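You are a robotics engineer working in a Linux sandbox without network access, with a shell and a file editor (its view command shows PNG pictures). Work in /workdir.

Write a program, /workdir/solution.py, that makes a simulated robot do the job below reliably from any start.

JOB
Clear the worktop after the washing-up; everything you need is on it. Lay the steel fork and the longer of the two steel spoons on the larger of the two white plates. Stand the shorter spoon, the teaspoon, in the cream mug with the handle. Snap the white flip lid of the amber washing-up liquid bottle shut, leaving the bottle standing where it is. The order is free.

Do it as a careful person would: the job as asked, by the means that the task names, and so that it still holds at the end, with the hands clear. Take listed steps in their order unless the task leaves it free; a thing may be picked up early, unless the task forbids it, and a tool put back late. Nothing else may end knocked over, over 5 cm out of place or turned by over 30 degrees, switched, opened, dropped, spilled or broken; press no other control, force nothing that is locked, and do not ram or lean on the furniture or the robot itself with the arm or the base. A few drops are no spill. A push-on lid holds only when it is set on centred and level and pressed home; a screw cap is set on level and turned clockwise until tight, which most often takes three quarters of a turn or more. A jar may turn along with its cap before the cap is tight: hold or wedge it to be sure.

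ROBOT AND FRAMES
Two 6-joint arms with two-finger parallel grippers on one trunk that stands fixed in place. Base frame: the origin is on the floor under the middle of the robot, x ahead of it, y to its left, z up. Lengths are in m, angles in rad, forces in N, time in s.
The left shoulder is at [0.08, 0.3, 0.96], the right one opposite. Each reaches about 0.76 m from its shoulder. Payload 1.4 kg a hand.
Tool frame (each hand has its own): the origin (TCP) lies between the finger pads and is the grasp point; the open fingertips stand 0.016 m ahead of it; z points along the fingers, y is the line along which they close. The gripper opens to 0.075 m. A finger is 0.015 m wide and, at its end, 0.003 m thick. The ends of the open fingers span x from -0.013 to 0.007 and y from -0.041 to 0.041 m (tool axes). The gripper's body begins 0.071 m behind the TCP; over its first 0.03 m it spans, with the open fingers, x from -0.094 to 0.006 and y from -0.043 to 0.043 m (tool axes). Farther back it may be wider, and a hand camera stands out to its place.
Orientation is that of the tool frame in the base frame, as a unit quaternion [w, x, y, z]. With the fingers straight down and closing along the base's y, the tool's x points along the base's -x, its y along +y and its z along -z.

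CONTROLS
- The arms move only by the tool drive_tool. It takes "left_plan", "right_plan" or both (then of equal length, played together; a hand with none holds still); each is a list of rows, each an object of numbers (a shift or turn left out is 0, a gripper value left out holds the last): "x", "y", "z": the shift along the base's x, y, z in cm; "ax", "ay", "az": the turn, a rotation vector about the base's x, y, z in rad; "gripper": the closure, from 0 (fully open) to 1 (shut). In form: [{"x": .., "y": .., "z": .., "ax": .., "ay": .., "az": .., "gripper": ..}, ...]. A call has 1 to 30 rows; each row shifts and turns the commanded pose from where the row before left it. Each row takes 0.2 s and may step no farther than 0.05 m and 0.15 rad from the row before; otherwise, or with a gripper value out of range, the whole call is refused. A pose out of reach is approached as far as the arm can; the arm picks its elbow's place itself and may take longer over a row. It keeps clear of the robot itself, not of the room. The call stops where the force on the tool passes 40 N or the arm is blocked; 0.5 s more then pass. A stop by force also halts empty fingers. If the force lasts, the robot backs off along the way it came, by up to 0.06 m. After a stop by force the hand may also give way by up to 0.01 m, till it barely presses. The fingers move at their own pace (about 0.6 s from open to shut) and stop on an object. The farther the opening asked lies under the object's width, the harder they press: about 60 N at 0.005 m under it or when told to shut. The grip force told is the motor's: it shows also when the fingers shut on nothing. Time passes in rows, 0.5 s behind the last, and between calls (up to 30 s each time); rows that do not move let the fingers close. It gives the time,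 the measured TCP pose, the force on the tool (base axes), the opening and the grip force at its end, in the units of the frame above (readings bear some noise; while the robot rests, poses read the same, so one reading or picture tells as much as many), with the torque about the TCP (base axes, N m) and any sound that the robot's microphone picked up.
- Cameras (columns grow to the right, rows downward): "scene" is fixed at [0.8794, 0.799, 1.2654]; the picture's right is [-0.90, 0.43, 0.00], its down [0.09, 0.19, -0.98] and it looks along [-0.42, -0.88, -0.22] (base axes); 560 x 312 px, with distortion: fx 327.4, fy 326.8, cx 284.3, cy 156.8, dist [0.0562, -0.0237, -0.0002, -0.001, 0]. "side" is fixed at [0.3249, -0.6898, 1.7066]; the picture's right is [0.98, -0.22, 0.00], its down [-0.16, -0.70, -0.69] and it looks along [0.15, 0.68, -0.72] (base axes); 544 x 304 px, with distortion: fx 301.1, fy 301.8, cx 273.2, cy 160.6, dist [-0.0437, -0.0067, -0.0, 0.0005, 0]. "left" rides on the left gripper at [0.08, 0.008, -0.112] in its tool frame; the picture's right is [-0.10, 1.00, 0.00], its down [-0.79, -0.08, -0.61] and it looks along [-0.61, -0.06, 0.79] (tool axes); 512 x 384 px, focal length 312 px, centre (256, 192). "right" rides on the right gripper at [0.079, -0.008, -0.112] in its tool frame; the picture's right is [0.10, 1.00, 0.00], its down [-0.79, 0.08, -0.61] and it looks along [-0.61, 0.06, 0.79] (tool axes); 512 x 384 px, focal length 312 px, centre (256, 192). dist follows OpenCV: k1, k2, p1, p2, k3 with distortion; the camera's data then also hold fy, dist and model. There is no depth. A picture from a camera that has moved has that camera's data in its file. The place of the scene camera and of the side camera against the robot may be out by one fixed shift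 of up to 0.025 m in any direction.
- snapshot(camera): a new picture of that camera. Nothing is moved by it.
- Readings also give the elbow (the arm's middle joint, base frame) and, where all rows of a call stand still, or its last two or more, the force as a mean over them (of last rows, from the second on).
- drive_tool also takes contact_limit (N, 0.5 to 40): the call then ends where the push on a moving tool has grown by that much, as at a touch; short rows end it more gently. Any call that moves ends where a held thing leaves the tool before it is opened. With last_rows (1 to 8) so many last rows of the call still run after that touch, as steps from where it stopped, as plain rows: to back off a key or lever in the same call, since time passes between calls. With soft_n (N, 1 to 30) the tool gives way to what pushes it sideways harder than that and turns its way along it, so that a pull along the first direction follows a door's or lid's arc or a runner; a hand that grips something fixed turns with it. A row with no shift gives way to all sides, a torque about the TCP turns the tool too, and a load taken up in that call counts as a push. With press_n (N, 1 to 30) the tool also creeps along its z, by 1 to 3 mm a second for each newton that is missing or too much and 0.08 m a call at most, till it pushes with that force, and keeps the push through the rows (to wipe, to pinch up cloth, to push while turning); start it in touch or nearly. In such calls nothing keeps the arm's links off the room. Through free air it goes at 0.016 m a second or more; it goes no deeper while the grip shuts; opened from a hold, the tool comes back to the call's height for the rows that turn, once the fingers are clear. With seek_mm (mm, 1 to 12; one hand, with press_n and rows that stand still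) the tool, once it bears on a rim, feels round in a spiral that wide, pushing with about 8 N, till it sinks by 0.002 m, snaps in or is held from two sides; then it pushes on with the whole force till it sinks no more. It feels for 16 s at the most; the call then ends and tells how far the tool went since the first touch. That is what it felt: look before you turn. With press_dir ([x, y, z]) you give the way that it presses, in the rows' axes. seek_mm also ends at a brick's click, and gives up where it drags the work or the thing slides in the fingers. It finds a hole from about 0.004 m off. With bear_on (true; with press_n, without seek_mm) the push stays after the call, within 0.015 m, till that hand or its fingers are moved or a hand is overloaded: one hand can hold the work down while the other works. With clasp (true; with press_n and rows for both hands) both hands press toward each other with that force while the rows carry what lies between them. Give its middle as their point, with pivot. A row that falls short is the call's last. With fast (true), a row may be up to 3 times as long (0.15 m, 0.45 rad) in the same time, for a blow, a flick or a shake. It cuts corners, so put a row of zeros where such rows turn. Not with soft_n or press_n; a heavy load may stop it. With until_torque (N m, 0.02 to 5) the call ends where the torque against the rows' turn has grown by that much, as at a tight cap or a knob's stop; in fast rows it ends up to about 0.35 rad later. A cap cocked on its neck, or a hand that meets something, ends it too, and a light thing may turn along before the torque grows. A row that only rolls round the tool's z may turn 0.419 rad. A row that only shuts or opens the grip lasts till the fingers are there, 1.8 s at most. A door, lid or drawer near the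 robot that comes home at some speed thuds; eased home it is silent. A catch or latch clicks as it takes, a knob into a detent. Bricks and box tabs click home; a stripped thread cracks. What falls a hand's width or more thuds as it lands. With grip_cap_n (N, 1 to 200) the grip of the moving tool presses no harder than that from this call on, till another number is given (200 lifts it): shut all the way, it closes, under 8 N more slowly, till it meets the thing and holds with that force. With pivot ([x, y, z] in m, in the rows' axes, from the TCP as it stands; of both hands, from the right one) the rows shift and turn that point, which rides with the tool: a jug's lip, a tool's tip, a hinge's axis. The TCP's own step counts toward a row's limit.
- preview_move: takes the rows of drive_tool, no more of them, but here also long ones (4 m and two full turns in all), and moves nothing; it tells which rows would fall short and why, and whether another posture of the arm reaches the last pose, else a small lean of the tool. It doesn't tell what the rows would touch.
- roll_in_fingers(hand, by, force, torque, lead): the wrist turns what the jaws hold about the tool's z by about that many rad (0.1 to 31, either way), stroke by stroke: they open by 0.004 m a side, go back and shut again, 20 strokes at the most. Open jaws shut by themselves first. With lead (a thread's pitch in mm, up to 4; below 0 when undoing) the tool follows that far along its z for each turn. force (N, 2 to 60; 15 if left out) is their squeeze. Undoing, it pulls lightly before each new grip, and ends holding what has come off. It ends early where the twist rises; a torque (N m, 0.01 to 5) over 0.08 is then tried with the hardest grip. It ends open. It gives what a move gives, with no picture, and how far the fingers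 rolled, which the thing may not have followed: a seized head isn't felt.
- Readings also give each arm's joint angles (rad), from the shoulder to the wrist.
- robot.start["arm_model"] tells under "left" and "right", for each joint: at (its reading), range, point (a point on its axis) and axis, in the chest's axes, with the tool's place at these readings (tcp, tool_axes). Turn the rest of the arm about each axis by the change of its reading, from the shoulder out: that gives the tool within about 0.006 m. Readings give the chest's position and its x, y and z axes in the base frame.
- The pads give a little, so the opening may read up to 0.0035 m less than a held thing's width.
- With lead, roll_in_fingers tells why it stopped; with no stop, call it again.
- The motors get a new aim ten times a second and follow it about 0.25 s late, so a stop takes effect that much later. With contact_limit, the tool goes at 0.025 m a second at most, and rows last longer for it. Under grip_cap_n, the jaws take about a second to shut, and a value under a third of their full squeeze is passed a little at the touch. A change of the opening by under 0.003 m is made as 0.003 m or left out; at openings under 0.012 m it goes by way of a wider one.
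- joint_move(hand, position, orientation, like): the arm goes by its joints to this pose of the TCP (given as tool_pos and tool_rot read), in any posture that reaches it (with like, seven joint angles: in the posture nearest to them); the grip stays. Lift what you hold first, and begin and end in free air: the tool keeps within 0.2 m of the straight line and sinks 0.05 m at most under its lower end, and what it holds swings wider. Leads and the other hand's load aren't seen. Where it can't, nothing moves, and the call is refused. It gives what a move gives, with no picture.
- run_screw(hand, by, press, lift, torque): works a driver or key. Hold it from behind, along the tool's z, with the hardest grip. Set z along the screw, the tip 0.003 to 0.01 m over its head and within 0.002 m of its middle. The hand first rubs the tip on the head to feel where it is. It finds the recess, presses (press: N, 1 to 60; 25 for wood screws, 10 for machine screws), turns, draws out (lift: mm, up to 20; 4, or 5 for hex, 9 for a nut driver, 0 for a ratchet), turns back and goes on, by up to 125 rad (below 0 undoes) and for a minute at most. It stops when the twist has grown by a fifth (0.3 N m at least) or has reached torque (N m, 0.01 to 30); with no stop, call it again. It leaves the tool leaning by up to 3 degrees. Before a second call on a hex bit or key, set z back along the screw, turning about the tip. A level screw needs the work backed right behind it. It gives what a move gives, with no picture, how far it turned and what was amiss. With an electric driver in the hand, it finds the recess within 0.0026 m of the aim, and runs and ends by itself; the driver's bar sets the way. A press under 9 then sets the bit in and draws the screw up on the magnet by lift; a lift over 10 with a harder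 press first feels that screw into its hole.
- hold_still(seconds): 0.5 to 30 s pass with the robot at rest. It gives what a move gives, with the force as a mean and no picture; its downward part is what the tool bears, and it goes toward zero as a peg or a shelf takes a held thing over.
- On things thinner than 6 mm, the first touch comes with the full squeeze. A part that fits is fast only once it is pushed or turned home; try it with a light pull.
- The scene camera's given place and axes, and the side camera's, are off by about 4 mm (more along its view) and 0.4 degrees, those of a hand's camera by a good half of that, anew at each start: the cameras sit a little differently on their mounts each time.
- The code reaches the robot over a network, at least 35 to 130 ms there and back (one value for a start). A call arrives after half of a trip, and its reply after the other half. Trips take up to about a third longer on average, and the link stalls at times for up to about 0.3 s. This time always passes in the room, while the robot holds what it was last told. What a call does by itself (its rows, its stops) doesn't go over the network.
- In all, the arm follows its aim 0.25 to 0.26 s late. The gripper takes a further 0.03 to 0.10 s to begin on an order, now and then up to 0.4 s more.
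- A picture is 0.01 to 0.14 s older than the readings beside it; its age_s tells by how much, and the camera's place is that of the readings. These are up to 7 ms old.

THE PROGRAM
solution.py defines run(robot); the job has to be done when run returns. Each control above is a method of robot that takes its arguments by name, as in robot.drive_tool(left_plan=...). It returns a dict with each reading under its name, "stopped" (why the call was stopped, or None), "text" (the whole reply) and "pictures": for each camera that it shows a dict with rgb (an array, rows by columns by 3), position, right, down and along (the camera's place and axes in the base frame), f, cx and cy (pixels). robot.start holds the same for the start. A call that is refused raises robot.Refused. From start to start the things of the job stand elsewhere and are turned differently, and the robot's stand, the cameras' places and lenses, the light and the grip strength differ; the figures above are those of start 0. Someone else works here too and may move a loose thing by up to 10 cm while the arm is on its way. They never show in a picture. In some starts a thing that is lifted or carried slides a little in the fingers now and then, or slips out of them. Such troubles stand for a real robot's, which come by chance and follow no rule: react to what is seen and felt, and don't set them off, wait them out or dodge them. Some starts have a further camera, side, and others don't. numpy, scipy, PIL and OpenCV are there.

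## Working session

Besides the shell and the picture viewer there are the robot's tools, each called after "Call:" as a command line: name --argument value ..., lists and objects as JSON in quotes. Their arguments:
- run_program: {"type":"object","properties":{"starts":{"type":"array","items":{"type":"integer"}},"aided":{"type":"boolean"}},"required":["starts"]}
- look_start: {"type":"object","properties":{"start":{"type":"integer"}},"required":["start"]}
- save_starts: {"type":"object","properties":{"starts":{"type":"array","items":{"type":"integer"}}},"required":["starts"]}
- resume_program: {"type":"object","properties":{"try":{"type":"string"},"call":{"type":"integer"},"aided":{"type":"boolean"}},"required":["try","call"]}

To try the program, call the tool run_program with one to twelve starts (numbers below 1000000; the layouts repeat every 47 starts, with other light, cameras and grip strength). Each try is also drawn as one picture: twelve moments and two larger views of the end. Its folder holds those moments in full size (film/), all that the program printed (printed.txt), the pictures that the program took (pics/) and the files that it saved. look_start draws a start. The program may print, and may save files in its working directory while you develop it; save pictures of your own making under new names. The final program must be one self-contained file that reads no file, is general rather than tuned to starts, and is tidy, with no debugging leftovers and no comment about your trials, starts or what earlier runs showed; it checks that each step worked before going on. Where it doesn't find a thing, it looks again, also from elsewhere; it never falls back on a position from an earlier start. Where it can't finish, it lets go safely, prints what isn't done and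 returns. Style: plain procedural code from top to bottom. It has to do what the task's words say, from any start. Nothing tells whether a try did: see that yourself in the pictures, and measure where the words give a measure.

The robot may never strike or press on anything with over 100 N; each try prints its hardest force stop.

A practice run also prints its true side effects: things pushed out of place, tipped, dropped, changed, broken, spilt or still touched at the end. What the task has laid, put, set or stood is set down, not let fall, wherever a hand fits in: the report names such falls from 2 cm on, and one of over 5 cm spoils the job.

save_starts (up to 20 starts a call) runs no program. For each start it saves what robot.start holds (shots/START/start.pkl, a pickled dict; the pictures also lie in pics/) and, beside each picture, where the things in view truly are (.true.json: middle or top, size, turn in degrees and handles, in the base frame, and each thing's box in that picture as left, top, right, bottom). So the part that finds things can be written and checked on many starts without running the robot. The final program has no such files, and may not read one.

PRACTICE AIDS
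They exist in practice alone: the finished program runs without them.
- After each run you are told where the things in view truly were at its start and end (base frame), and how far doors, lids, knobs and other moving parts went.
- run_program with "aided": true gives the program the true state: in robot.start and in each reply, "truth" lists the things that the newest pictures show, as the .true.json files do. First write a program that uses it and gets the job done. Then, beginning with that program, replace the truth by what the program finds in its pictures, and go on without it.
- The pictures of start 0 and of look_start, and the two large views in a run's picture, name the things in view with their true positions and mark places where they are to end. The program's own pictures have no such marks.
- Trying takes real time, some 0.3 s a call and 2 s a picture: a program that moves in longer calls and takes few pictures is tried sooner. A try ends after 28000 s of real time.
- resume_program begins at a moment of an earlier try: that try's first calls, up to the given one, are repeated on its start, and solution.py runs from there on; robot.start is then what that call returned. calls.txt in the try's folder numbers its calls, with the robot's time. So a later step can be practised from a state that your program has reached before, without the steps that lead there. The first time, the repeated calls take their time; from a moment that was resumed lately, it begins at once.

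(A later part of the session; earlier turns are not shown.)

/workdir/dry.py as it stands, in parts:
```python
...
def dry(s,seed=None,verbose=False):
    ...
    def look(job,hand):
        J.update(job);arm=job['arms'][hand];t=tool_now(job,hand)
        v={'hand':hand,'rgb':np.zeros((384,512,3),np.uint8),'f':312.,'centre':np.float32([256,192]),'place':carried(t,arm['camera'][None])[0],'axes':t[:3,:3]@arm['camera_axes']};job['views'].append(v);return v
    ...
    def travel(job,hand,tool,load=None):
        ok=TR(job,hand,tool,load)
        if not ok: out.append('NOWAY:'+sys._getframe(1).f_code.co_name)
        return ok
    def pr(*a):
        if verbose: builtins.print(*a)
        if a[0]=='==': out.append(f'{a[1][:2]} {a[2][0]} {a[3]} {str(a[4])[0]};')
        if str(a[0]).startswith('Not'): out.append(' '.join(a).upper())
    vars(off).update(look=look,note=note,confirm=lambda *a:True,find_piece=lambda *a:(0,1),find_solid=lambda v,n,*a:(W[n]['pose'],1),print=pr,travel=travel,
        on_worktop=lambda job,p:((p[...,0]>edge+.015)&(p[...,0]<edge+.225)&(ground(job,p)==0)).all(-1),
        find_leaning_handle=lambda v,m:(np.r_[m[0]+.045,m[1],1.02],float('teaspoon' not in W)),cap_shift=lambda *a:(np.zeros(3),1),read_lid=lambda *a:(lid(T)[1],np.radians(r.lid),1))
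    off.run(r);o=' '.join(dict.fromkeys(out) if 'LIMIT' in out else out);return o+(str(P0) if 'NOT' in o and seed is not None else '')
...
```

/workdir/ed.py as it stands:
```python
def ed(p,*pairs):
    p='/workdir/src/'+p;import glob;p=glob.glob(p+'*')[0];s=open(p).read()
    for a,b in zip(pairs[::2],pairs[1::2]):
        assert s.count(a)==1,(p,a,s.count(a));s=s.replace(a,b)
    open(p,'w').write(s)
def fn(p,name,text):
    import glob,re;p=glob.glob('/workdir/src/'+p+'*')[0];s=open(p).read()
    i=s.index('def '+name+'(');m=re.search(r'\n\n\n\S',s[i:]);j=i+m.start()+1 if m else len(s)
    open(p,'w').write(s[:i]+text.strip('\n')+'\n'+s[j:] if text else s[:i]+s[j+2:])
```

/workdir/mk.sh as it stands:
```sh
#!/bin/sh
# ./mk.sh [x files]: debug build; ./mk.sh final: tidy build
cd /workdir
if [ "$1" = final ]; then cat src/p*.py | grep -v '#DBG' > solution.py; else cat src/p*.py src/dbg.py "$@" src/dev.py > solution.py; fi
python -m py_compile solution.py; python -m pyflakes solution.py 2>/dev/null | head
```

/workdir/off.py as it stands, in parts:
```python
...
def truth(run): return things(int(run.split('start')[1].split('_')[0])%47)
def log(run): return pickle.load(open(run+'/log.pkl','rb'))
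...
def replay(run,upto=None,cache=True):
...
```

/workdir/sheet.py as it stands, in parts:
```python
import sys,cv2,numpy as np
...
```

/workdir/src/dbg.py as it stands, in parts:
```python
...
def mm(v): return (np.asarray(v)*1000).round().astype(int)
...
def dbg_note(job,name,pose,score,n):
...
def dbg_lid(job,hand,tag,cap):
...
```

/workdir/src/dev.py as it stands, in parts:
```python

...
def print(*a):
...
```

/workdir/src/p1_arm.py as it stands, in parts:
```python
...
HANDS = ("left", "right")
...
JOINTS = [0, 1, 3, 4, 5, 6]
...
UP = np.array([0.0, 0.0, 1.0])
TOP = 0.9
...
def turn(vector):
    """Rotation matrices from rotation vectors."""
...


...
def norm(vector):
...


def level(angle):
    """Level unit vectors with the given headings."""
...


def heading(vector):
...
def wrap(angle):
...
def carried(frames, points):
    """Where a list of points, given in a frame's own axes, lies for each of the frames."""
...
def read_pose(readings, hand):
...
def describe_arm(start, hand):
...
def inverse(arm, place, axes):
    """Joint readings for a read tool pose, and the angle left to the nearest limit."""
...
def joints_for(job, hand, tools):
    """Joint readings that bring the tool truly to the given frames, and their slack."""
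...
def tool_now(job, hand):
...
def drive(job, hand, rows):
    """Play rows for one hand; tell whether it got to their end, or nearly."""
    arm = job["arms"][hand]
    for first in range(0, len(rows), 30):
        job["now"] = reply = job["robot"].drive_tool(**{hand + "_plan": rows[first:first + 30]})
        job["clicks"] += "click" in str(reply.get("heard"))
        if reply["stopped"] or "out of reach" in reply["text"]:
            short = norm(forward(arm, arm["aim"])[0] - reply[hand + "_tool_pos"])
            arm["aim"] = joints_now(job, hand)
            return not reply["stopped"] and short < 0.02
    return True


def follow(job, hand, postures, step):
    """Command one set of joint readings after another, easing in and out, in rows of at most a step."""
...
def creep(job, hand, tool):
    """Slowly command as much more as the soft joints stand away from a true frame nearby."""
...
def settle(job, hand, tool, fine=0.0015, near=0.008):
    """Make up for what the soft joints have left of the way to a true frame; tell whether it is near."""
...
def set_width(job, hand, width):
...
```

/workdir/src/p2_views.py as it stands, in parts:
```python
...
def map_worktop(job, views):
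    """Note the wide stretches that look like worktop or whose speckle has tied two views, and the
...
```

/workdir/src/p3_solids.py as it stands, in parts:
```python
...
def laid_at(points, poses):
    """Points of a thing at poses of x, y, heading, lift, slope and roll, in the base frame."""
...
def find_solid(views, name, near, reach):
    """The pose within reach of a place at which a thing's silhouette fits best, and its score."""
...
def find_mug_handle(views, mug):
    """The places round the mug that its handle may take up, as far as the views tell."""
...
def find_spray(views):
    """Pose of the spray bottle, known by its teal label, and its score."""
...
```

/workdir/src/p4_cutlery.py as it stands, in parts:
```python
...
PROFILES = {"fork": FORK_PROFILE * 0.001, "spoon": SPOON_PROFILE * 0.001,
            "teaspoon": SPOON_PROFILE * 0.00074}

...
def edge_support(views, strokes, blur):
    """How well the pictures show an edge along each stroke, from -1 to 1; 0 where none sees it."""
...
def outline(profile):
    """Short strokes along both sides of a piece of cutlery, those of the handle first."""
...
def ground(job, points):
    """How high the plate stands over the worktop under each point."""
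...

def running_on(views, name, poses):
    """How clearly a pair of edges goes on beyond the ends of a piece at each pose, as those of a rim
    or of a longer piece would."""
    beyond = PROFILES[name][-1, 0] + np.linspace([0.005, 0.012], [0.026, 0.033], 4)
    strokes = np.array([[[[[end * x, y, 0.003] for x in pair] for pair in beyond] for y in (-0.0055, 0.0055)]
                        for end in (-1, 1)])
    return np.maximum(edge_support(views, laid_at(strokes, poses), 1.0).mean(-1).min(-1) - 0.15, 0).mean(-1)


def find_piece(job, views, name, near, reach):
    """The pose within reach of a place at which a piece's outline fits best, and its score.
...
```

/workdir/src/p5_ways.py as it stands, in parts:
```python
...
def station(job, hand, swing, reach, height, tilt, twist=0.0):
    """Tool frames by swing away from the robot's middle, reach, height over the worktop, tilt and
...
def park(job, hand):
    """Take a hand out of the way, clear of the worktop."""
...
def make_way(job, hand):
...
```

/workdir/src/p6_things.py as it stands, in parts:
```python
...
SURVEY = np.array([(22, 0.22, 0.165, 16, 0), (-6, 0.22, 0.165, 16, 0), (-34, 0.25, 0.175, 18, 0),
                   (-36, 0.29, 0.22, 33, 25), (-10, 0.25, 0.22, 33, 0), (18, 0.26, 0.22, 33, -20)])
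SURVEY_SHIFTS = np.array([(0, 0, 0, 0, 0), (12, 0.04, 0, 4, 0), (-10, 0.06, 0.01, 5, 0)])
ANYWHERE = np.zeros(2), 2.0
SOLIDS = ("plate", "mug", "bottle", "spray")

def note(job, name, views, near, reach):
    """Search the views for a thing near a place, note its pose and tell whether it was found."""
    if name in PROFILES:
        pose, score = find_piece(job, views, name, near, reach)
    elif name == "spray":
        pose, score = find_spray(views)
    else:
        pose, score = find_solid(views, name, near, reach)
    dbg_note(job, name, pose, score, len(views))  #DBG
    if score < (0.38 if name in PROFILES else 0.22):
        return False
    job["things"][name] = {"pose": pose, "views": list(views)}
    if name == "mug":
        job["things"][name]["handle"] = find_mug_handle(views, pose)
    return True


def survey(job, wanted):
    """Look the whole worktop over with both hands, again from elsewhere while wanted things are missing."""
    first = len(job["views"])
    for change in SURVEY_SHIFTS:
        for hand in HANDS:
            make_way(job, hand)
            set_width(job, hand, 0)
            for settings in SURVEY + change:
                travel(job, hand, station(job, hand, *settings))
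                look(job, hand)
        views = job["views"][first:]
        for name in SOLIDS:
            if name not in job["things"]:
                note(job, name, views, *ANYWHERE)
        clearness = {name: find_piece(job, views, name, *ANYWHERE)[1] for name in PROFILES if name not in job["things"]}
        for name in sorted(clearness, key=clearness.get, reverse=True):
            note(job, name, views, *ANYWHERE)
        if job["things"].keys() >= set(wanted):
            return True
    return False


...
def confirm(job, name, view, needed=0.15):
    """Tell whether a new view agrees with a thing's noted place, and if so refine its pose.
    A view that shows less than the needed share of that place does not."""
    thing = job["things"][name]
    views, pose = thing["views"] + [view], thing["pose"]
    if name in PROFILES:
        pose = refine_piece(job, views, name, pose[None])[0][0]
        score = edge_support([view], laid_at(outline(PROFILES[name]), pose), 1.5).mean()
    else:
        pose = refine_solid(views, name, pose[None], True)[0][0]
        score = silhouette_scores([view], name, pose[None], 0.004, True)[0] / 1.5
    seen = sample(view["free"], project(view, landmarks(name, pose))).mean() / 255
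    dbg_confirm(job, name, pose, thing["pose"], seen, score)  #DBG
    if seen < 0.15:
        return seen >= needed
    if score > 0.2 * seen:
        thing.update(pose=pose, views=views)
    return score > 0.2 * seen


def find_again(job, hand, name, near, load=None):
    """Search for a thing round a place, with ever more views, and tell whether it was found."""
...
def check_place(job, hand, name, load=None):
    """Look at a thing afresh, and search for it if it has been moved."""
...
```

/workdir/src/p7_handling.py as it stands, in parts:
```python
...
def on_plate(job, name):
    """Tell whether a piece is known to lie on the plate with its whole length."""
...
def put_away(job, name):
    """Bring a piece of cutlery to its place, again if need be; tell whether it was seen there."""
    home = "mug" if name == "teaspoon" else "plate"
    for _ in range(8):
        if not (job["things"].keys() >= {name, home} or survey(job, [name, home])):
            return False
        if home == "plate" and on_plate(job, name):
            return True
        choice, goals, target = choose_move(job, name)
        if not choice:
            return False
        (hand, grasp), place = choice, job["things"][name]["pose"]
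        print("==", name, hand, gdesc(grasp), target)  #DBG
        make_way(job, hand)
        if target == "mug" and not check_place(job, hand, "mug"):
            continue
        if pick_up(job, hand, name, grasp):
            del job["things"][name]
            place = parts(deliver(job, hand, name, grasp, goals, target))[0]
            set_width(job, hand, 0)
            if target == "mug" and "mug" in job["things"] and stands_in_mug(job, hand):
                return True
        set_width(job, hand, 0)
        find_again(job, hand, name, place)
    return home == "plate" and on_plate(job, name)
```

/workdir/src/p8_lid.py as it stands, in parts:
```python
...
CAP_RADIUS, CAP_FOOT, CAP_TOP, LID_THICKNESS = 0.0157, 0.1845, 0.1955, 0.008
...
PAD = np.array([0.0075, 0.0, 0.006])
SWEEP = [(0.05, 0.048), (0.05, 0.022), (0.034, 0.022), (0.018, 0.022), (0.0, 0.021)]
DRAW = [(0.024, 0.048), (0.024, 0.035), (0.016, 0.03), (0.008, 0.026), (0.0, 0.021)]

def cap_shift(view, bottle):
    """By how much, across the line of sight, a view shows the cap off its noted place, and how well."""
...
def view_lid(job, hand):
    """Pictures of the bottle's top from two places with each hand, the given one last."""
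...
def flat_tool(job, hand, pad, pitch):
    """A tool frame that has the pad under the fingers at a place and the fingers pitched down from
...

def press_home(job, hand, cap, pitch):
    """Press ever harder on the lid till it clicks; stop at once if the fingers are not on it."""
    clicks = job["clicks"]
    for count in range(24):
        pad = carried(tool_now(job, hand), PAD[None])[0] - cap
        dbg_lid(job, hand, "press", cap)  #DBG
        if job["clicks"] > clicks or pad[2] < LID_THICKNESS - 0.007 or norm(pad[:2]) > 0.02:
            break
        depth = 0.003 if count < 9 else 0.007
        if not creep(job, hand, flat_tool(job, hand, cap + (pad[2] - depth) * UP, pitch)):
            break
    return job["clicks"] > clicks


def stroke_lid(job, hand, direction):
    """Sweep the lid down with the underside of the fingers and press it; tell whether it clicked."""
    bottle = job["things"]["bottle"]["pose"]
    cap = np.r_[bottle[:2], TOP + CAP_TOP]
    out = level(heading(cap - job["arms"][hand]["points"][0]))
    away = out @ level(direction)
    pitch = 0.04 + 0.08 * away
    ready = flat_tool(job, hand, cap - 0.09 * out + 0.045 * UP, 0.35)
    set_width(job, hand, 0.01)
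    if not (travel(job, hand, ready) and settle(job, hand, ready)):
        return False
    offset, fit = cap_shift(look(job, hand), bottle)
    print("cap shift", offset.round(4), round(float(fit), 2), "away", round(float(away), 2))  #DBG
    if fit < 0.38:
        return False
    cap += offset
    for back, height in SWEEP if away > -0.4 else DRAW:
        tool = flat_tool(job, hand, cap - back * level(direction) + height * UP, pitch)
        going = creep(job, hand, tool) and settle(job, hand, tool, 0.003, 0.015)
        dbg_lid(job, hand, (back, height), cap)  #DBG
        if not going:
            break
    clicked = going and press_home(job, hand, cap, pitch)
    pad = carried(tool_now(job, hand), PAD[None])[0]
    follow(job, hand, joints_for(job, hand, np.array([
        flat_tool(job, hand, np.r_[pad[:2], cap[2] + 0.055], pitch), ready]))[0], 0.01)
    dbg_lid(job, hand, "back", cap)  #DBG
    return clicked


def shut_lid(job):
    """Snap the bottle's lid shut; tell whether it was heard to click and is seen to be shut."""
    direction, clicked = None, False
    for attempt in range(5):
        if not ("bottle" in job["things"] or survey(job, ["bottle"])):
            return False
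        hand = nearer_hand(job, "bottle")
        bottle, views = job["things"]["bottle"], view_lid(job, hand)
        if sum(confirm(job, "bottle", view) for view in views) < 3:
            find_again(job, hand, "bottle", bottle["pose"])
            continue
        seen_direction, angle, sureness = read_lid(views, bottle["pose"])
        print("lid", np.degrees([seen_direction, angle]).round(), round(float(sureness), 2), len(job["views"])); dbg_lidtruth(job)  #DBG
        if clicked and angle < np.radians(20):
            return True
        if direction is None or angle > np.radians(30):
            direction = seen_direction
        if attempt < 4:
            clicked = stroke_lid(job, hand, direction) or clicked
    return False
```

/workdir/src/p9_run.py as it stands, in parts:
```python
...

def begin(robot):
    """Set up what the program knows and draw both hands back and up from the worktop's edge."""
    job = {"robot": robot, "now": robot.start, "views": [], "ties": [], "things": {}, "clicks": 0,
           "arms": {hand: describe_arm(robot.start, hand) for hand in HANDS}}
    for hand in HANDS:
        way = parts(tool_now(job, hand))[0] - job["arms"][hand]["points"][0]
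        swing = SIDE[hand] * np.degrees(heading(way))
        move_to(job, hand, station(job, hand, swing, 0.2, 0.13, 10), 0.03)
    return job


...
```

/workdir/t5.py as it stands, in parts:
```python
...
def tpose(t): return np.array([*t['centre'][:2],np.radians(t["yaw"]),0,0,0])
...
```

```bash
cd /workdir && cat > t26.py <<'E'
from t5 import *
for r in ('011_27','011_4','011_2','006_0'):
    run='runs/'+r.replace('_','_start');job=replay(run,12);V=job['views'][:12];T=truth(run)
    job['things']={'plate':{'pose':find_solid(V,'plate',*ANYWHERE)[0]}};map_worktop(job,V);name='teaspoon'
    p,s=find_piece(job,V,name,*ANYWHERE);P,S=off.DBG;S=S*(norm(P[:,:2]-p[:2])>.05);q=P[S.argmax()]
    n=min(PROFILES,key=lambda n:norm(tpose(T[n])[:2]-q[:2]));tp=tpose(T[n])
    beyond = PROFILES[name][-1, 0] + np.linspace([0.005, 0.012], [0.026, 0.033], 4)
    strokes = np.array([[[[[end * x, y, 0.003] for x in pair] for pair in beyond] for y in (-0.0055, 0.0055)] for end in (-1, 1)])
    print(r,n,'along',mm((q-tp)[:2]@level(tp[2])[:2]),np.degrees(wrap(q[2]-tp[2])).round(),q[5].round(2),edge_support(V,laid_at(strokes,q),1.0).reshape(4,4).round(1).tolist())
E
python t26.py
```

```text
011_27 spoon along 11 -2.0 0.21 [[0.0, -0.0, 0.10000000149011612, 0.20000000298023224], [0.10000000149011612, 0.0, -0.20000000298023224, -0.30000001192092896], [-0.20000000298023224, -0.4000000059604645, 0.10000000149011612, -0.0], [0.20000000298023224, -0.10000000149011612, 0.0, 0.0]]
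011_4 spoon along 9 0.0 0.24 [[0.5, 0.5, 0.4000000059604645, 0.30000001192092896], [0.10000000149011612, 0.10000000149011612, 0.20000000298023224, 0.20000000298023224], [0.30000001192092896, -0.10000000149011612, 0.10000000149011612, 0.20000000298023224], [0.10000000149011612, -0.10000000149011612, 0.4000000059604645, 0.20000000298023224]]
011_2 fork along -4 -3.0 -0.15 [[0.30000001192092896, 0.4000000059604645, -0.30000001192092896, 0.10000000149011612], [0.30000001192092896, 0.4000000059604645, 0.20000000298023224, -0.10000000149011612], [0.5, 0.30000001192092896, -0.0, 0.0], [0.4000000059604645, 0.30000001192092896, 0.4000000059604645, 0.20000000298023224]]
006_0 fork along -16 -166.0 0.32 [[0.10000000149011612, 0.0, 0.10000000149011612, 0.0], [0.30000001192092896, 0.10000000149011612, 0.10000000149011612, 0.4000000059604645], [0.0, -0.0, 0.10000000149011612, 0.10000000149011612], [-0.0, -0.0, 0.10000000149011612, 0.30000001192092896]]
```

```bash
cd /workdir && python - <<'E'
from ed import *
fn('p4','running_on','''
def running_on(views, name, poses):
    """How clearly edges go on beyond both ends of a piece at each pose, as those of a rim would."""
    beyond = PROFILES[name][-1, 0] + np.linspace([0.01, 0.02], [0.04, 0.05], 4)
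    strokes = np.array([[[[end * x, y, 0.004] for x in pair] for pair in beyond for y in (-0.005, 0.005)]
                        for end in (-1, 1)])
    return np.maximum(edge_support(views, laid_at(strokes, poses), 1.5).mean(-1).min(-1) - 0.2, 0)
''')
E
sed -n '8,/^==/p' runs/011_start4/dbg.txt | grep -v 'confirm' | cut -c1-130; python - <<'E'
from off import *
L=log('runs/011_start4');arm={h:describe_arm(L[0][2],h) for h in HANDS};P={h:read_pose(L[0][2],h) for h in HANDS}
for i,(n,k,o) in enumerate(L[:90]):
    if n=='drive_tool':
        h=[a for a in k if 'plan' in a][0][:-5];p,a=P[h]
        for w in k[h+'_plan']:
            p=p+np.array([w.get(c,0) for c in 'xyz'])/100;a=turn([w.get(c,0) for c in('ax','ay','az')])@a
        P[h]=p,a
        if i>40 and abs(o[h+'_width']-.01)<.004 and p[0]>.5: print(i,h,len(k[h+'_plan']),mm(p),mm(read_pose(o,h)[0]),np.degrees(inverse(arm[h],p,a)[0]).round(1),np.degrees(np.array(o[h+'_joint angles'])[JOINTS]).round(1))
E
```

```text
lid [18. 75.] 0.54 16
   truth lid 22.0 70.0 cap err [-3  1]
lid [18. 75.] 0.53 20
   truth lid 22.0 70.0 cap err [-3  1]
lid [24. 70.] 0.54 24
   truth lid 22.0 70.0 cap err [-3  1]
cap shift [ 0.001 -0.003 -0.004] 0.54 away 1.0
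   (0.05, 0.048) c84 pad [-43 -19  49] aim [-45 -21  55] pitch 6.8 F [7. 3. 4.] 70.0 [ 722  -19 1096]
   (0.05, 0.022) c87 pad [-46 -20  22] aim [-47 -22  33] pitch 6.9 F [ 2.  1. -1.] 70.0 [ 722  -19 1096]
   (0.034, 0.022) c91 pad [-30 -14  20] aim [-29 -14  13] pitch 7.2 F [2. 2. 0.] 70.0 [ 722  -19 1096]
   (0.018, 0.022) c93 pad [-16  -6  23] aim [-15  -6  15] pitch 7.0 F [-9. -5. -3.] 66.5 [ 722  -19 1096]
   (0.0, 0.021) c95 pad [-1  0 23] aim [ 1  0 14] pitch 4.7 F [-3. -2. -1.] 34.7 [ 722  -19 1096]
   press c96 pad [-1  0 23] aim [ 1  0 14] pitch 4.7 F [-3. -2. -1.] 34.7 [ 722  -19 1096]
   press c98 pad [ 1  0 19] aim [ 2  1 11] pitch 4.9 F [-12.  -5.  -4.] 22.4 [ 722  -19 1096]
  !!call 99 None click
   press c100 pad [ 0  0 16] aim [1 0 8] pitch 6.0 F [-11.  -5.  -4.] -0.0 [ 722  -19 1096]
   back c102 pad [-80 -32  40] aim [-84 -33  49] pitch 20.6 F [4. 1. 1.] -0.0 [ 722  -19 1096]
lid [300.   5.] 0.67 29
   truth lid 22.0 -0.0 cap err [-3  1]
== spoon left B t20 b-9 s-11 plate
44 right 11 [ 639  -52 1165] [ 635  -51 1170] [22.9 40.1 36.2 30.8 88.7 -1.2] [23.2 39.3 36.4 31.2 88.7 -1.3]
45 right 4 [ 644  -53 1160] [ 640  -51 1168] [22.7 40.7 36.3 30.3 88.7 -1.2] [23.  39.9 36.4 30.4 88.8 -1.2]
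46 right 3 [ 644  -53 1157] [ 641  -51 1163] [22.6 41.  36.1 30.8 88.6 -1.1] [23.  40.5 36.2 30.5 88.8 -1. ]
47 right 3 [ 642  -54 1159] [ 642  -52 1156] [22.6 40.8 35.7 31.4 88.5 -1.2] [22.8 40.5 37.1 30.4 88.5 -1.1]
61 right 11 [ 639  -52 1165] [ 634  -50 1171] [23.  40.  36.4 30.8 88.7 -1.1] [23.3 38.3 38.4 29.9 88.8 -1.2]
62 right 4 [ 644  -53 1160] [ 640  -51 1165] [22.6 41.4 34.9 31.3 88.6 -1.2] [23.  40.5 35.6 31.1 88.8 -1.2]
63 right 3 [ 643  -54 1160] [ 641  -52 1161] [22.6 40.6 36.3 30.7 88.5 -1.1] [22.8 40.5 36.  31.  88.8 -1.2]
64 right 3 [ 640  -53 1164] [ 642  -52 1156] [22.8 39.8 37.1 30.1 88.5 -1.2] [22.9 40.3 37.5 30.2 88.7 -1.2]
78 right 11 [ 639  -51 1166] [ 636  -50 1173] [23.  40.1 36.1 30.9 88.7 -1.1] [23.2 39.9 35.1 31.7 88.8 -1.2]
79 right 4 [ 642  -53 1158] [ 643  -50 1147] [22.7 39.9 38.  29.7 88.5 -1. ] [23.  40.2 39.3 29.2 88.9 -1.1]
80 right 6 [ 638  -55 1177] [ 638  -53 1173] [22.6 39.7 35.  31.4 88.4 -1.1] [22.9 39.8 35.5 31.1 88.8 -1. ]
81 right 4 [ 639  -53 1169] [ 638  -52 1163] [22.7 39.6 36.4 30.7 88.3 -1.2] [23.  39.6 37.3 30.6 88.8 -1. ]
83 right 18 [ 675  -42 1172] [ 676  -39 1166] [22.4 38.7 50.5  4.  88.2 -1.3] [22.7 39.5 49.9  4.4 88.8 -1.2]
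85 right 8 [ 673  -43 1145] [ 674  -41 1134] [22.4 36.4 60.5 -3.7 88.1 -1.3] [22.6 37.2 60.8 -3.7 88.7 -1.2]
86 right 4 [ 673  -43 1150] [ 674  -40 1139] [22.4 36.5 59.6 -3.2 88.  -1.4] [22.6 37.1 60.2 -3.5 88.2 -1.2]
88 right 8 [ 688  -37 1150] [ 685  -36 1156] [22.5 41.7 50.8  0.4 88.5 -1.4] [22.6 40.8 51.8 -0.5 88.6 -1.2]
89 right 6 [ 692  -35 1134] [ 689  -35 1142] [22.5 43.3 50.3  1.  88.5 -1.3] [22.6 42.3 51.   0.4 88.6 -1.2]
```

```bash
cd /workdir && python - <<'E'
from ed import *
ed('p8','SWEEP = [(0.05, 0.048),','SWEEP = [(0.05, 0.052),','DRAW = [(0.024, 0.048),','DRAW = [(0.024, 0.052),')
fn('p8','press_home','''
def press_home(job, hand, cap, pitch):
    """Press ever harder on the lid till it clicks; stop at once if the fingers are not on it."""
    for count in range(24):
        pad = carried(tool_now(job, hand), PAD[None])[0] - cap
        dbg_lid(job, hand, "press", cap)  #DBG
        if job["clicked"] or pad[2] < LID_THICKNESS - 0.007 or norm(pad[:2]) > 0.02:
            break
        depth = 0.003 if count < 9 else 0.007
        if not creep(job, hand, flat_tool(job, hand, cap + (pad[2] - depth) * UP, pitch)):
            break
''')
fn('p8','stroke_lid','''
def stroke_lid(job, hand, direction):
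    """Sweep the lid down with the underside of the fingers and press it; tell whether it clicked."""
    bottle = job["things"]["bottle"]["pose"]
    cap = np.r_[bottle[:2], TOP + CAP_TOP]
    out = level(heading(cap - job["arms"][hand]["points"][0]))
    away = out @ level(direction)
    pitch = 0.04 + 0.08 * away
    ready = flat_tool(job, hand, cap - 0.09 * out + 0.048 * UP, 0.35)
    set_width(job, hand, 0.01)
    if not travel(job, hand, ready):
        return False
    offset, fit = cap_shift(look(job, hand), bottle)
    print("cap shift", offset.round(4), round(float(fit), 2), "away", round(float(away), 2))  #DBG
    if fit < 0.38:
        return False
    cap, job["clicked"] = cap + offset, False
    tools = [flat_tool(job, hand, cap - back * level(direction) + height * UP, pitch)
             for back, height in (SWEEP if away > -0.4 else DRAW)]
    going = follow(job, hand, joints_for(job, hand, tools[0][None])[0], 0.006)
    for tool in tools:
        going = going and creep(job, hand, tool) and not job["clicked"] and settle(job, hand, tool, 0.003, 0.015)
        dbg_lid(job, hand, "way", cap)  #DBG
    if going:
        press_home(job, hand, cap, pitch)
    pad = carried(tool_now(job, hand), PAD[None])[0]
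    follow(job, hand, joints_for(job, hand, np.array([
        flat_tool(job, hand, np.r_[pad[:2], cap[2] + 0.055], pitch), ready]))[0], 0.01)
    dbg_lid(job, hand, "back", cap)  #DBG
    return job["clicked"]
''')
ed('p8','''hand = nearer_hand(job, "bottle")
        bottle, views = job["things"]["bottle"], view_lid(job, hand)''','''bottle = job["things"]["bottle"]
        hand = nearer_hand(job, bottle["pose"])
        views = view_lid(job, hand)''','survey(job, ["bottle"])','survey(job, {"bottle"})')
ed('p1','job["clicks"] += "click"','job["clicked"] |= "click"')
fn('p6','note','''
def note(job, name, views, near, reach):
    """Search the views for a thing near a place, note its pose and tell whether it was found."""
    if name in PROFILES:
        pose, score = find_piece(job, views, name, near, reach)
    elif name == "spray":
        pose, score = find_spray(views)
    else:
        pose, score = find_solid(views, name, near, reach)
    dbg_note(job, name, pose, score, len(views))  #DBG
    if score < (0.38 if name in PROFILES else 0.22):
        return False
    job["things"][name] = {"pose": pose, "views": list(views)}
    if name == "mug":
        job["things"][name]["handle"] = find_mug_handle(views, pose)
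    return True


def note_pieces(job, views):
    """Find the missing cutlery in the views, the clearest piece first, and look closer at an unclear
    one. A short piece's outline also fits on a longer piece, so it counts a little less."""
    missing = [name for name in job["to do"] if name in PROFILES and name not in job["things"]]
    while missing:
        found = {name: find_piece(job, views, name, *ANYWHERE) for name in missing}
        name = max(missing, key=lambda each: found[each][1] * PROFILES[each][-1, 0] ** 0.5)
        missing.remove(name)
        pose, score = found[name]
        dbg_note(job, name, pose, score, len(views))  #DBG
        if score > 0.55:
            job["things"][name] = {"pose": pose, "views": list(views)}
        elif score > 0.15:
            find_again(job, nearer_hand(job, pose), name, pose)
''')
fn('p6','survey','''
def survey(job, wanted):
    """Look the whole worktop over with both hands, again from elsewhere while wanted things are missing."""
    first = len(job["views"])
    for change in SURVEY_SHIFTS:
        for hand in HANDS:
            make_way(job, hand)
            set_width(job, hand, 0)
            for settings in SURVEY + change:
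                travel(job, hand, station(job, hand, *settings))
                look(job, hand)
        views = job["views"][first:]
        map_worktop(job, views)
        for name in SOLIDS:
            if name not in job["things"]:
                note(job, name, views, *ANYWHERE)
        note_pieces(job, views)
        if job["things"].keys() >= wanted:
            return True
    return False
''')
fn('p6','nearer_hand','''
def nearer_hand(job, place):
    """The hand on a place's side of the worktop, with the other one out of its way."""
    hand = "left" if place[1] > 0 else "right"
    make_way(job, hand)
    return hand
''')
ed('p6','''        score = edge_support([view], laid_at(outline(PROFILES[name]), pose), 1.5).mean()
''','''        score = edge_support([view], laid_at(outline(PROFILES[name]), pose), 1.5).mean()
''','0.004, True)[0] / 1.5','0.004, True)[0]','''    if score > 0.2 * seen:
        thing.update(pose=pose, views=views)
    return score > 0.2 * seen''','''    if score > 0.3 * seen:
        thing.update(pose=pose, views=views)
    return score > 0.3 * seen''')
ed('p7','survey(job, [name, home])','survey(job, {name, home})','''        if not choice:
            return False
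        (hand, grasp), place = choice, job["things"][name]["pose"]
''','''        place = job["things"][name]["pose"]
        if not choice:
            print("== NO PLAN", name)  #DBG
            find_again(job, nearer_hand(job, place), name, place)
            return False
        hand, grasp = choice
''')
ed('p9','"clicks": 0,\n','"clicked": False,\n           "to do": ["lid", *PROFILES],\n')
fn('p9','run','''
def check_plate(job):
    """Look once more at what has been laid on the plate, and list again what is no longer there."""
    for name in ("fork", "spoon"):
        if name not in job["to do"]:
            check_place(job, nearer_hand(job, job["things"][name]["pose"]), name)
            if not on_plate(job, name):
                job["to do"].append(name)


def run(robot):
    job = begin(robot)
    survey(job, {*SOLIDS, *PROFILES})
    for _ in range(3):
        for step in list(job["to do"]):
            if shut_lid(job) if step == "lid" else put_away(job, step):
                job["to do"].remove(step)
        check_plate(job)
        if not job["to do"]:
            break
    for hand in HANDS:
        park(job, hand)
    for step, outcome in OUTCOMES.items():
        print("Not done:" if step in job["to do"] else "Done:", outcome)
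''')
ed('p9','def begin(','''OUTCOMES = {"lid": "lid shut", "fork": "fork on the plate", "spoon": "spoon on the plate",
            "teaspoon": "teaspoon in the mug"}


def begin(''')
s=open('dry.py').read()
s=s.replace("find_piece=lambda *a:(0,1)","find_piece=lambda j,v,n,*a:(W[n]['pose'],1),map_worktop=lambda *a:0").replace("on_worktop=lambda job,p:((p[...,0]>edge+.015)&(p[...,0]<edge+.225)&(ground(job,p)==0)).all(-1)","on_worktop=lambda job,p,m:((p[...,0]>edge+.015)&(p[...,0]<edge+.225)&(ground(job,p)==0))")
open('dry.py','w').write(s)
E
./mk.sh && export OMP_NUM_THREADS=1 OPENBLAS_NUM_THREADS=1 && (python dry.py 0 1 3 5 6 7 & python dry.py 8 9 10 23 4 27; wait)
```

```text
0 fo l B t20 b-9 s-14 p; sp l B t20 b-4 s-11 p; te r H t30 b0 s-32 m;
8 fo l H t10 b-9 s-13 p; sp l H t-10 b9 s-7 p; te r B t-10 b0 s-17 m;
1 fo l B t20 b-9 s-14 p; sp l H t-10 b9 s-7 p; te r B t-10 b0 s-25 m;
9 fo l B t10 b-4 s-15 p; sp l B t20 b-4 s-11 p; te r B t10 b-9 s-28 m;
3 fo l H t0 b22 s6 p; sp r H t30 b-9 s-10 p; te r B t10 b-4 s-28 m;
10 fo l B t10 b-9 s-15 p; sp l B t-10 b0 s-13 p; te r H t10 b-15 s-13 N; te r B t-10 b9 s-17 m;
5 fo l B t30 b-15 s-13 p; sp l H t30 b4 s-10 p; te r B t10 b-9 s-28 m;
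6 fo l H t30 b-4 s-15 p; sp l B t30 b-4 s-10 p; te r H t30 b4 s-32 m;
23 fo l H t40 b4 s-15 p; sp l B t20 b0 s-11 p; te r B t40 b15 s-12 N; te r B t-10 b4 s-25 m;
7 fo l H t20 b-4 s-14 p; sp l B t20 b-9 s-11 p; te r B t0 b4 s-23 m;
4 fo l B t20 b-15 s-14 p; sp l B t30 b-15 s-11 p; te r B t30 b9 s-12 N; te r B t-10 b4 s-17 m;
27 fo l H t20 b0 s-14 p; sp l B t40 b-9 s18 p; te r B t-10 b0 s-25 m;
```

Call:
run_program --starts '[0,1,3,5,6,7,8,9,10,70,51,74]' --aided true

```text
start 0: the simulator could not run this start; take another

start 1: the simulator could not run this start; take another

start 3: the program did not end by itself; ended at 238 s after 131 calls; force stops 0; side effects: none; picture: runs/012_start3/film.png
truly, at the start (base frame, m): fork middle [0.562, 0.116, 0.911], turned -86.0 degrees; dinner plate middle [0.5, -0.133, 0.912], turned -90.0 degrees; spoon middle [0.42, 0.124, 0.909], turned 94.0 degrees; teaspoon middle [0.452, -0.324, 0.907], turned 163.0 degrees; mug top [0.483, -0.443, 0.907], turned -56.0 degrees; flip lid of the washing-up liquid middle [0.714, -0.183, 1.113], turned to 70.0 degrees (shut 0.0, open 150.0); spray bottle middle [0.5, 0.303, 1.035], turned -90.0 degrees; mug middle [0.493, -0.458, 0.947], turned -56.0 degrees; spray bottle trigger middle [0.5, 0.339, 1.125], turned to -0.0 degrees (shut 0.0, open 20.0); side plate middle [0.71, 0.255, 0.91], turned -90.0 degrees; middle cupboard drawer middle [0.675, -0.47, 0.777], slid to 0.0 (shut 0.0, open 0.665); top drawer unit drawer middle [0.675, 0.09, 0.777], slid to 0.0 (shut 0.0, open 0.665); washing-up liquid middle [0.716, -0.197, 0.997], turned 9.0 degrees
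truly, at the end (base frame, m): fork middle [0.467, -0.104, 0.925], turned -124.0 degrees; dinner plate middle [0.5, -0.133, 0.912], turned -90.0 degrees; spoon middle [0.42, 0.124, 0.909], turned 94.0 degrees; teaspoon middle [0.452, -0.324, 0.907], turned 163.0 degrees; mug top [0.483, -0.443, 0.907], turned -56.0 degrees; flip lid of the washing-up liquid middle [0.716, -0.198, 1.101], turned to -0.0 degrees (shut 0.0, open 150.0); spray bottle middle [0.5, 0.303, 1.035], turned -90.0 degrees; spray bottle trigger middle [0.5, 0.339, 1.125], turned to -0.0 degrees (shut 0.0, open 20.0); mug middle [0.493, -0.458, 0.947], turned -56.0 degrees; side plate middle [0.71, 0.255, 0.91], turned -90.0 degrees; sponge middle [0.71, -0.06, 0.916]; top drawer unit drawer middle [0.675, 0.09, 0.777], slid to 0.0 (shut 0.0, open 0.665); washing-up liquid cap middle [0.716, -0.197, 1.091], turned 9.0 degrees
truly, parts that move: flip lid of the washing-up liquid turns from 0 (shut) to 150 (open) degrees: 70 at the start, -0 to 70 on the way, -0 at the end; spray bottle trigger turns from 0 (shut) to 20 (open) degrees: -0 at the start, -0 to -0 on the way, -0 at the end; middle cupboard drawer slides from 0 (shut) to 665 (open) mm: 0 at the start, 0 to 0 on the way, 0 at the end; top drawer unit drawer slides from 0 (shut) to 665 (open) mm: 0 at the start, 0 to 0 on the way, 0 at the end

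start 5: the program did not end by itself; ended at 38 s after 30 calls; force stops 0; side effects: none; picture: runs/012_start5/film.png
truly, at the start (base frame, m): fork middle [0.569, 0.24, 0.911], turned -97.0 degrees; dinner plate middle [0.5, -0.033, 0.912], turned -90.0 degrees; spoon middle [0.397, 0.283, 0.909], turned -79.0 degrees; teaspoon middle [0.547, -0.253, 0.907], turned -98.0 degrees; mug top [0.535, -0.509, 0.907], turned -42.0 degrees; flip lid of the washing-up liquid middle [0.706, -0.079, 1.113], turned to 70.0 degrees (shut 0.0, open 150.0); spray bottle middle [0.5, 0.403, 1.035], turned -90.0 degrees; mug middle [0.548, -0.521, 0.947], turned -42.0 degrees; middle cupboard drawer middle [0.675, -0.37, 0.777], slid to 0.0 (shut 0.0, open 0.665); top drawer unit drawer middle [0.675, 0.19, 0.777], slid to 0.0 (shut 0.0, open 0.665); side plate middle [0.71, 0.355, 0.91], turned -90.0 degrees
truly, at the end (base frame, m): fork middle [0.569, 0.24, 0.911], turned -97.0 degrees; dinner plate middle [0.5, -0.033, 0.912], turned -90.0 degrees; spoon middle [0.397, 0.283, 0.909], turned -79.0 degrees; teaspoon middle [0.547, -0.253, 0.907], turned -98.0 degrees; mug top [0.535, -0.509, 0.907], turned -42.0 degrees; flip lid of the washing-up liquid middle [0.706, -0.079, 1.113], turned to 70.0 degrees (shut 0.0, open 150.0); spray bottle middle [0.5, 0.403, 1.035], turned -90.0 degrees; spray bottle trigger middle [0.5, 0.439, 1.125], turned to -0.0 degrees (shut 0.0, open 20.0); mug middle [0.548, -0.521, 0.947], turned -42.0 degrees
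truly, parts that move: flip lid of the washing-up liquid turns from 0 (shut) to 150 (open) degrees: 70 at the start, 70 to 70 on the way, 70 at the end; middle cupboard drawer slides from 0 (shut) to 665 (open) mm: 0 at the start, 0 to 0 on the way, 0 at the end; top drawer unit drawer slides from 0 (shut) to 665 (open) mm: 0 at the start, 0 to 0 on the way, 0 at the end; spray bottle trigger turns from 0 (shut) to 20 (open) degrees: -0 at the start, -0 to -0 on the way, -0 at the end

start 6: the program ran to its end; ended at 2667 s after 1504 calls; force stops 0; side effects: none; picture: runs/012_start6/film.png
truly, at the start (base frame, m): fork middle [0.627, 0.2, 0.911], turned 7.0 degrees; dinner plate middle [0.452, -0.074, 0.912], turned -90.0 degrees; spoon middle [0.446, 0.21, 0.909], turned -100.0 degrees; teaspoon middle [0.41, -0.341, 0.907], turned -38.0 degrees; flip lid of the washing-up liquid middle [0.756, -0.065, 1.113], turned to 70.0 degrees (shut 0.0, open 150.0); spray bottle middle [0.5, 0.403, 1.035], turned -90.0 degrees; mug middle [0.552, -0.347, 0.947], turned -67.0 degrees; spray bottle trigger middle [0.5, 0.439, 1.125], turned to -0.0 degrees (shut 0.0, open 20.0); middle cupboard drawer middle [0.675, -0.37, 0.777], slid to 0.0 (shut 0.0, open 0.665); top drawer unit drawer middle [0.675, 0.19, 0.777], slid to 0.0 (shut 0.0, open 0.665); side plate middle [0.71, 0.355, 0.91], turned -90.0 degrees
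truly, at the end (base frame, m): fork middle [0.438, -0.106, 0.924], turned -16.0 degrees; dinner plate middle [0.452, -0.074, 0.912], turned -90.0 degrees; spoon middle [0.464, -0.058, 0.921], turned 173.0 degrees; teaspoon middle [0.553, -0.351, 0.971], turned 121.0 degrees; mug top [0.545, -0.331, 0.907], turned -66.0 degrees; flip lid of the washing-up liquid middle [0.741, -0.065, 1.101], turned to -0.0 degrees (shut 0.0, open 150.0); spray bottle middle [0.5, 0.403, 1.035], turned -90.0 degrees; spray bottle trigger middle [0.5, 0.439, 1.125], turned to -0.0 degrees (shut 0.0, open 20.0); mug middle [0.552, -0.347, 0.947], turned -66.0 degrees
truly, parts that move: flip lid of the washing-up liquid turns from 0 (shut) to 150 (open) degrees: 70 at the start, -0 to 70.4 on the way, -0 at the end; spray bottle trigger turns from 0 (shut) to 20 (open) degrees: -0 at the start, -0 to -0 on the way, -0 at the end; middle cupboard drawer slides from 0 (shut) to 665 (open) mm: 0 at the start, 0 to 0 on the way, 0 at the end; top drawer unit drawer slides from 0 (shut) to 665 (open) mm: 0 at the start, 0 to 0 on the way, 0 at the end; second drawer unit drawer slides from 0 (shut) to 665 (open) mm: 0 at the start, 0 to 0 on the way, 0 at the end; tank lid turns from 0 (shut) to 160 (open) degrees: 141.2 at the start, 141.2 to 141.2 on the way, 141.2 at the end

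start 7: the simulator could not run this start; take another

start 8: the program did not end by itself; ended at 36 s after 30 calls; force stops 0; side effects: none; picture: runs/012_start8/film.png
truly, at the start (base frame, m): fork middle [0.565, 0.283, 0.911], turned 88.0 degrees; dinner plate middle [0.5, 0.017, 0.912], turned -90.0 degrees; spoon middle [0.49, 0.28, 0.909], turned -90.0 degrees; teaspoon middle [0.423, -0.218, 0.907], turned 96.0 degrees; mug top [0.49, -0.43, 0.907], turned 147.0 degrees; flip lid of the washing-up liquid middle [0.762, -0.086, 1.113], turned to 70.0 degrees (shut 0.0, open 150.0); mug middle [0.475, -0.42, 0.947], turned 147.0 degrees; spray bottle middle [0.5, 0.453, 1.035], turned -90.0 degrees; spray bottle trigger middle [0.5, 0.489, 1.125], turned to -0.0 degrees (shut 0.0, open 20.0); middle cupboard drawer middle [0.675, -0.32, 0.777], slid to 0.0 (shut 0.0, open 0.665); top drawer unit drawer middle [0.675, 0.24, 0.777], slid to 0.0 (shut 0.0, open 0.665); side plate middle [0.71, 0.405, 0.91], turned -90.0 degrees; second drawer unit drawer middle [0.675, 0.24, 0.633], slid to 0.0 (shut 0.0, open 0.665)
truly, at the end (base frame, m): fork middle [0.565, 0.283, 0.911], turned 88.0 degrees; dinner plate middle [0.5, 0.017, 0.912], turned -90.0 degrees; spoon middle [0.49, 0.28, 0.909], turned -90.0 degrees; teaspoon middle [0.423, -0.218, 0.907], turned 96.0 degrees; mug top [0.49, -0.43, 0.907], turned 147.0 degrees; flip lid of the washing-up liquid middle [0.762, -0.086, 1.113], turned to 70.0 degrees (shut 0.0, open 150.0); mug middle [0.475, -0.42, 0.947], turned 147.0 degrees; spray bottle middle [0.5, 0.453, 1.035], turned -90.0 degrees; spray bottle trigger middle [0.5, 0.489, 1.125], turned to -0.0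 degrees (shut 0.0, open 20.0)
truly, parts that move: flip lid of the washing-up liquid turns from 0 (shut) to 150 (open) degrees: 70 at the start, 70 to 70 on the way, 70 at the end; spray bottle trigger turns from 0 (shut) to 20 (open) degrees: -0 at the start, -0 to -0 on the way, -0 at the end; middle cupboard drawer slides from 0 (shut) to 665 (open) mm: 0 at the start, 0 to 0 on the way, 0 at the end; top drawer unit drawer slides from 0 (shut) to 665 (open) mm: 0 at the start, 0 to 0 on the way, 0 at the end; second drawer unit drawer slides from 0 (shut) to 665 (open) mm: 0 at the start, 0 to 0 on the way, 0 at the end

start 9: the program ran to its end; ended at 372 s after 207 calls; force stops 0; side effects: none; picture: runs/012_start9/film.png
truly, at the start (base frame, m): fork middle [0.475, 0.351, 0.911], turned -90.0 degrees; dinner plate middle [0.45, 0.117, 0.912], turned -90.0 degrees; spoon middle [0.44, 0.38, 0.909], turned -90.0 degrees; teaspoon middle [0.486, -0.156, 0.907], turned -135.0 degrees; mug top [0.492, -0.379, 0.907], turned 87.0 degrees; flip lid of the washing-up liquid middle [0.685, 0.068, 1.113], turned to 70.0 degrees (shut 0.0, open 150.0); spray bottle middle [0.45, 0.553, 1.035], turned -90.0 degrees; spray bottle trigger middle [0.45, 0.589, 1.125], turned to -0.0 degrees (shut 0.0, open 20.0); mug middle [0.493, -0.361, 0.947], turned 87.0 degrees; side plate middle [0.66, 0.505, 0.91], turned -90.0 degrees
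truly, at the end (base frame, m): fork middle [0.439, 0.137, 0.923], turned -135.0 degrees; dinner plate middle [0.45, 0.118, 0.912], turned -90.0 degrees; spoon middle [0.471, 0.1, 0.924], turned -132.0 degrees; teaspoon middle [0.506, -0.39, 0.969], turned 136.0 degrees; mug top [0.492, -0.379, 0.907], turned 87.0 degrees; flip lid of the washing-up liquid middle [0.673, 0.077, 1.101], turned to -0.0 degrees (shut 0.0, open 150.0); spray bottle middle [0.45, 0.553, 1.035], turned -90.0 degrees; mug middle [0.493, -0.361, 0.947], turned 87.0 degrees; spray bottle trigger middle [0.45, 0.589, 1.125], turned to -0.0 degrees (shut 0.0, open 20.0)
truly, parts that move: flip lid of the washing-up liquid turns from 0 (shut) to 150 (open) degrees: 70 at the start, -0 to 71 on the way, -0 at the end; spray bottle trigger turns from 0 (shut) to 20 (open) degrees: -0 at the start, -0 to -0 on the way, -0 at the end; tank lid turns from 0 (shut) to 160 (open) degrees: 141.2 at the start, 141.2 to 141.2 on the way, 141.2 at the end; middle cupboard drawer slides from 0 (shut) to 665 (open) mm: 0 at the start, 0 to 0 on the way, 0 at the end

start 10: the program did not end by itself; ended at 175 s after 90 calls; force stops 0; side effects: none; picture: runs/012_start10/film.png
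truly, at the start (base frame, m): fork middle [0.525, 0.351, 0.911], turned -90.0 degrees; dinner plate middle [0.476, 0.101, 0.912], turned 180.0 degrees; spoon middle [0.404, 0.47, 0.909], turned 100.0 degrees; teaspoon middle [0.544, -0.121, 0.907], turned 58.0 degrees; mug top [0.43, -0.29, 0.907], turned 147.0 degrees; flip lid of the washing-up liquid middle [0.725, 0.043, 1.113], turned to 70.0 degrees (shut 0.0, open 150.0); mug middle [0.415, -0.28, 0.947], turned 147.0 degrees; spray bottle middle [0.5, 0.553, 1.035], turned -90.0 degrees; spray bottle trigger middle [0.5, 0.589, 1.125], turned to -0.0 degrees (shut 0.0, open 20.0); side plate middle [0.71, 0.505, 0.91], turned -90.0 degrees; middle cupboard drawer middle [0.675, -0.22, 0.777], slid to 0.0 (shut 0.0, open 0.665)
truly, at the end (base frame, m): fork middle [0.523, 0.353, 0.911], turned -91.0 degrees; dinner plate middle [0.476, 0.101, 0.912], turned 180.0 degrees; spoon middle [0.404, 0.47, 0.909], turned 100.0 degrees; teaspoon middle [0.544, -0.121, 0.907], turned 58.0 degrees; mug top [0.43, -0.29, 0.907], turned 147.0 degrees; flip lid of the washing-up liquid middle [0.712, 0.051, 1.101], turned to -0.0 degrees (shut 0.0, open 150.0); mug middle [0.415, -0.28, 0.947], turned 147.0 degrees; spray bottle middle [0.5, 0.553, 1.035], turned -90.0 degrees; spray bottle trigger middle [0.5, 0.589, 1.125], turned to -0.0 degrees (shut 0.0, open 20.0)
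truly, parts that move: flip lid of the washing-up liquid turns from 0 (shut) to 150 (open) degrees: 70 at the start, -0 to 71.3 on the way, -0 at the end; spray bottle trigger turns from 0 (shut) to 20 (open) degrees: -0 at the start, -0 to -0 on the way, -0 at the end; middle cupboard drawer slides from 0 (shut) to 665 (open) mm: 0 at the start, 0 to 0 on the way, 0 at the end; top drawer unit drawer slides from 0 (shut) to 665 (open) mm: 0 at the start, 0 to 0 on the way, 0 at the end; second drawer unit drawer slides from 0 (shut) to 665 (open) mm: 0 at the start, 0 to 0 on the way, 0 at the end

start 70: the program did not end by itself; ended at 202 s after 120 calls; force stops 0; side effects: none; picture: runs/012_start70/film.png
truly, at the start (base frame, m): fork middle [0.662, 0.439, 0.911], turned -5.0 degrees; dinner plate middle [0.529, 0.181, 0.912], turned 171.0 degrees; spoon middle [0.444, 0.495, 0.909], turned -108.0 degrees; teaspoon middle [0.614, -0.054, 0.908], turned -178.0 degrees; mug top [0.55, -0.22, 0.907], turned 115.0 degrees; flip lid of the washing-up liquid middle [0.757, 0.144, 1.113], turned to 70.0 degrees (shut 0.0, open 150.0); mug middle [0.542, -0.204, 0.947], turned 115.0 degrees; spray bottle middle [0.55, 0.653, 1.035], turned -90.0 degrees
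truly, at the end (base frame, m): fork middle [0.544, 0.197, 0.923], turned -44.0 degrees; dinner plate middle [0.529, 0.181, 0.912], turned 171.0 degrees; spoon middle [0.444, 0.495, 0.909], turned -108.0 degrees; teaspoon middle [0.614, -0.054, 0.908], turned -178.0 degrees; mug top [0.55, -0.22, 0.907], turned 115.0 degrees; flip lid of the washing-up liquid middle [0.764, 0.158, 1.101], turned to -0.0 degrees (shut 0.0, open 150.0); mug middle [0.542, -0.204, 0.947], turned 115.0 degrees; spray bottle middle [0.55, 0.653, 1.035], turned -90.0 degrees; spray bottle trigger middle [0.55, 0.689, 1.125], turned to -0.0 degrees (shut 0.0, open 20.0)
truly, parts that move: flip lid of the washing-up liquid turns from 0 (shut) to 150 (open) degrees: 70 at the start, -0 to 70 on the way, -0 at the end; spray bottle trigger turns from 0 (shut) to 20 (open) degrees: -0 at the start, -0 to -0 on the way, -0 at the end; middle cupboard drawer slides from 0 (shut) to 665 (open) mm: 0 at the start, 0 to 0 on the way, 0 at the end; tank lid turns from 0 (shut) to 160 (open) degrees: 141.2 at the start, 141.2 to 141.2 on the way, 141.2 at the end; top drawer unit drawer slides from 0 (shut) to 665 (open) mm: 0 at the start, 0 to 0 on the way, 0 at the end

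start 51: the program ran to its end; ended at 601 s after 286 calls; force stops 0; side effects: none; picture: runs/012_start51/film.png
truly, at the start (base frame, m): fork middle [0.575, 0.301, 0.911], turned -90.0 degrees; dinner plate middle [0.55, 0.067, 0.912], turned -90.0 degrees; spoon middle [0.54, 0.33, 0.909], turned -90.0 degrees; teaspoon middle [0.585, -0.14, 0.907], turned 138.0 degrees; mug top [0.601, -0.322, 0.907], turned -130.0 degrees; flip lid of the washing-up liquid middle [0.724, -0.018, 1.113], turned to 70.0 degrees (shut 0.0, open 150.0); mug middle [0.589, -0.336, 0.947], turned -130.0 degrees; spray bottle middle [0.55, 0.503, 1.035], turned -90.0 degrees; spray bottle trigger middle [0.55, 0.539, 1.125], turned to -0.0 degrees (shut 0.0, open 20.0); top drawer unit drawer middle [0.725, 0.29, 0.777], slid to 0.0 (shut 0.0, open 0.665); middle cupboard drawer middle [0.725, -0.27, 0.777], slid to 0.0 (shut 0.0, open 0.665)
truly, at the end (base frame, m): fork middle [0.54, 0.086, 0.927], turned -136.0 degrees; dinner plate middle [0.55, 0.067, 0.912], turned -90.0 degrees; spoon middle [0.562, 0.053, 0.921], turned -166.0 degrees; teaspoon middle [0.613, -0.335, 0.968], turned 125.0 degrees; mug top [0.601, -0.322, 0.907], turned -130.0 degrees; flip lid of the washing-up liquid middle [0.738, -0.013, 1.101], turned to -0.0 degrees (shut 0.0, open 150.0); spray bottle middle [0.55, 0.503, 1.035], turned -90.0 degrees; spray bottle trigger middle [0.55, 0.539, 1.125], turned to -0.0 degrees (shut 0.0, open 20.0); mug middle [0.589, -0.336, 0.947], turned -130.0 degrees
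truly, parts that move: flip lid of the washing-up liquid turns from 0 (shut) to 150 (open) degrees: 70 at the start, -0 to 70 on the way, -0 at the end; spray bottle trigger turns from 0 (shut) to 20 (open) degrees: -0 at the start, -0 to -0 on the way, -0 at the end; top drawer unit drawer slides from 0 (shut) to 665 (open) mm: 0 at the start, 0 to 0 on the way, 0 at the end; middle cupboard drawer slides from 0 (shut) to 665 (open) mm: 0 at the start, 0 to 0 on the way, 0 at the end; second drawer unit drawer slides from 0 (shut) to 665 (open) mm: 0 at the start, 0 to 0 on the way, 0 at the end; tank lid turns from 0 (shut) to 160 (open) degrees: 141.2 at the start, 141.2 to 141.2 on the way, 141.2 at the end
Not done: spoon on the plate

start 74: the simulator could not run this start; take another
```

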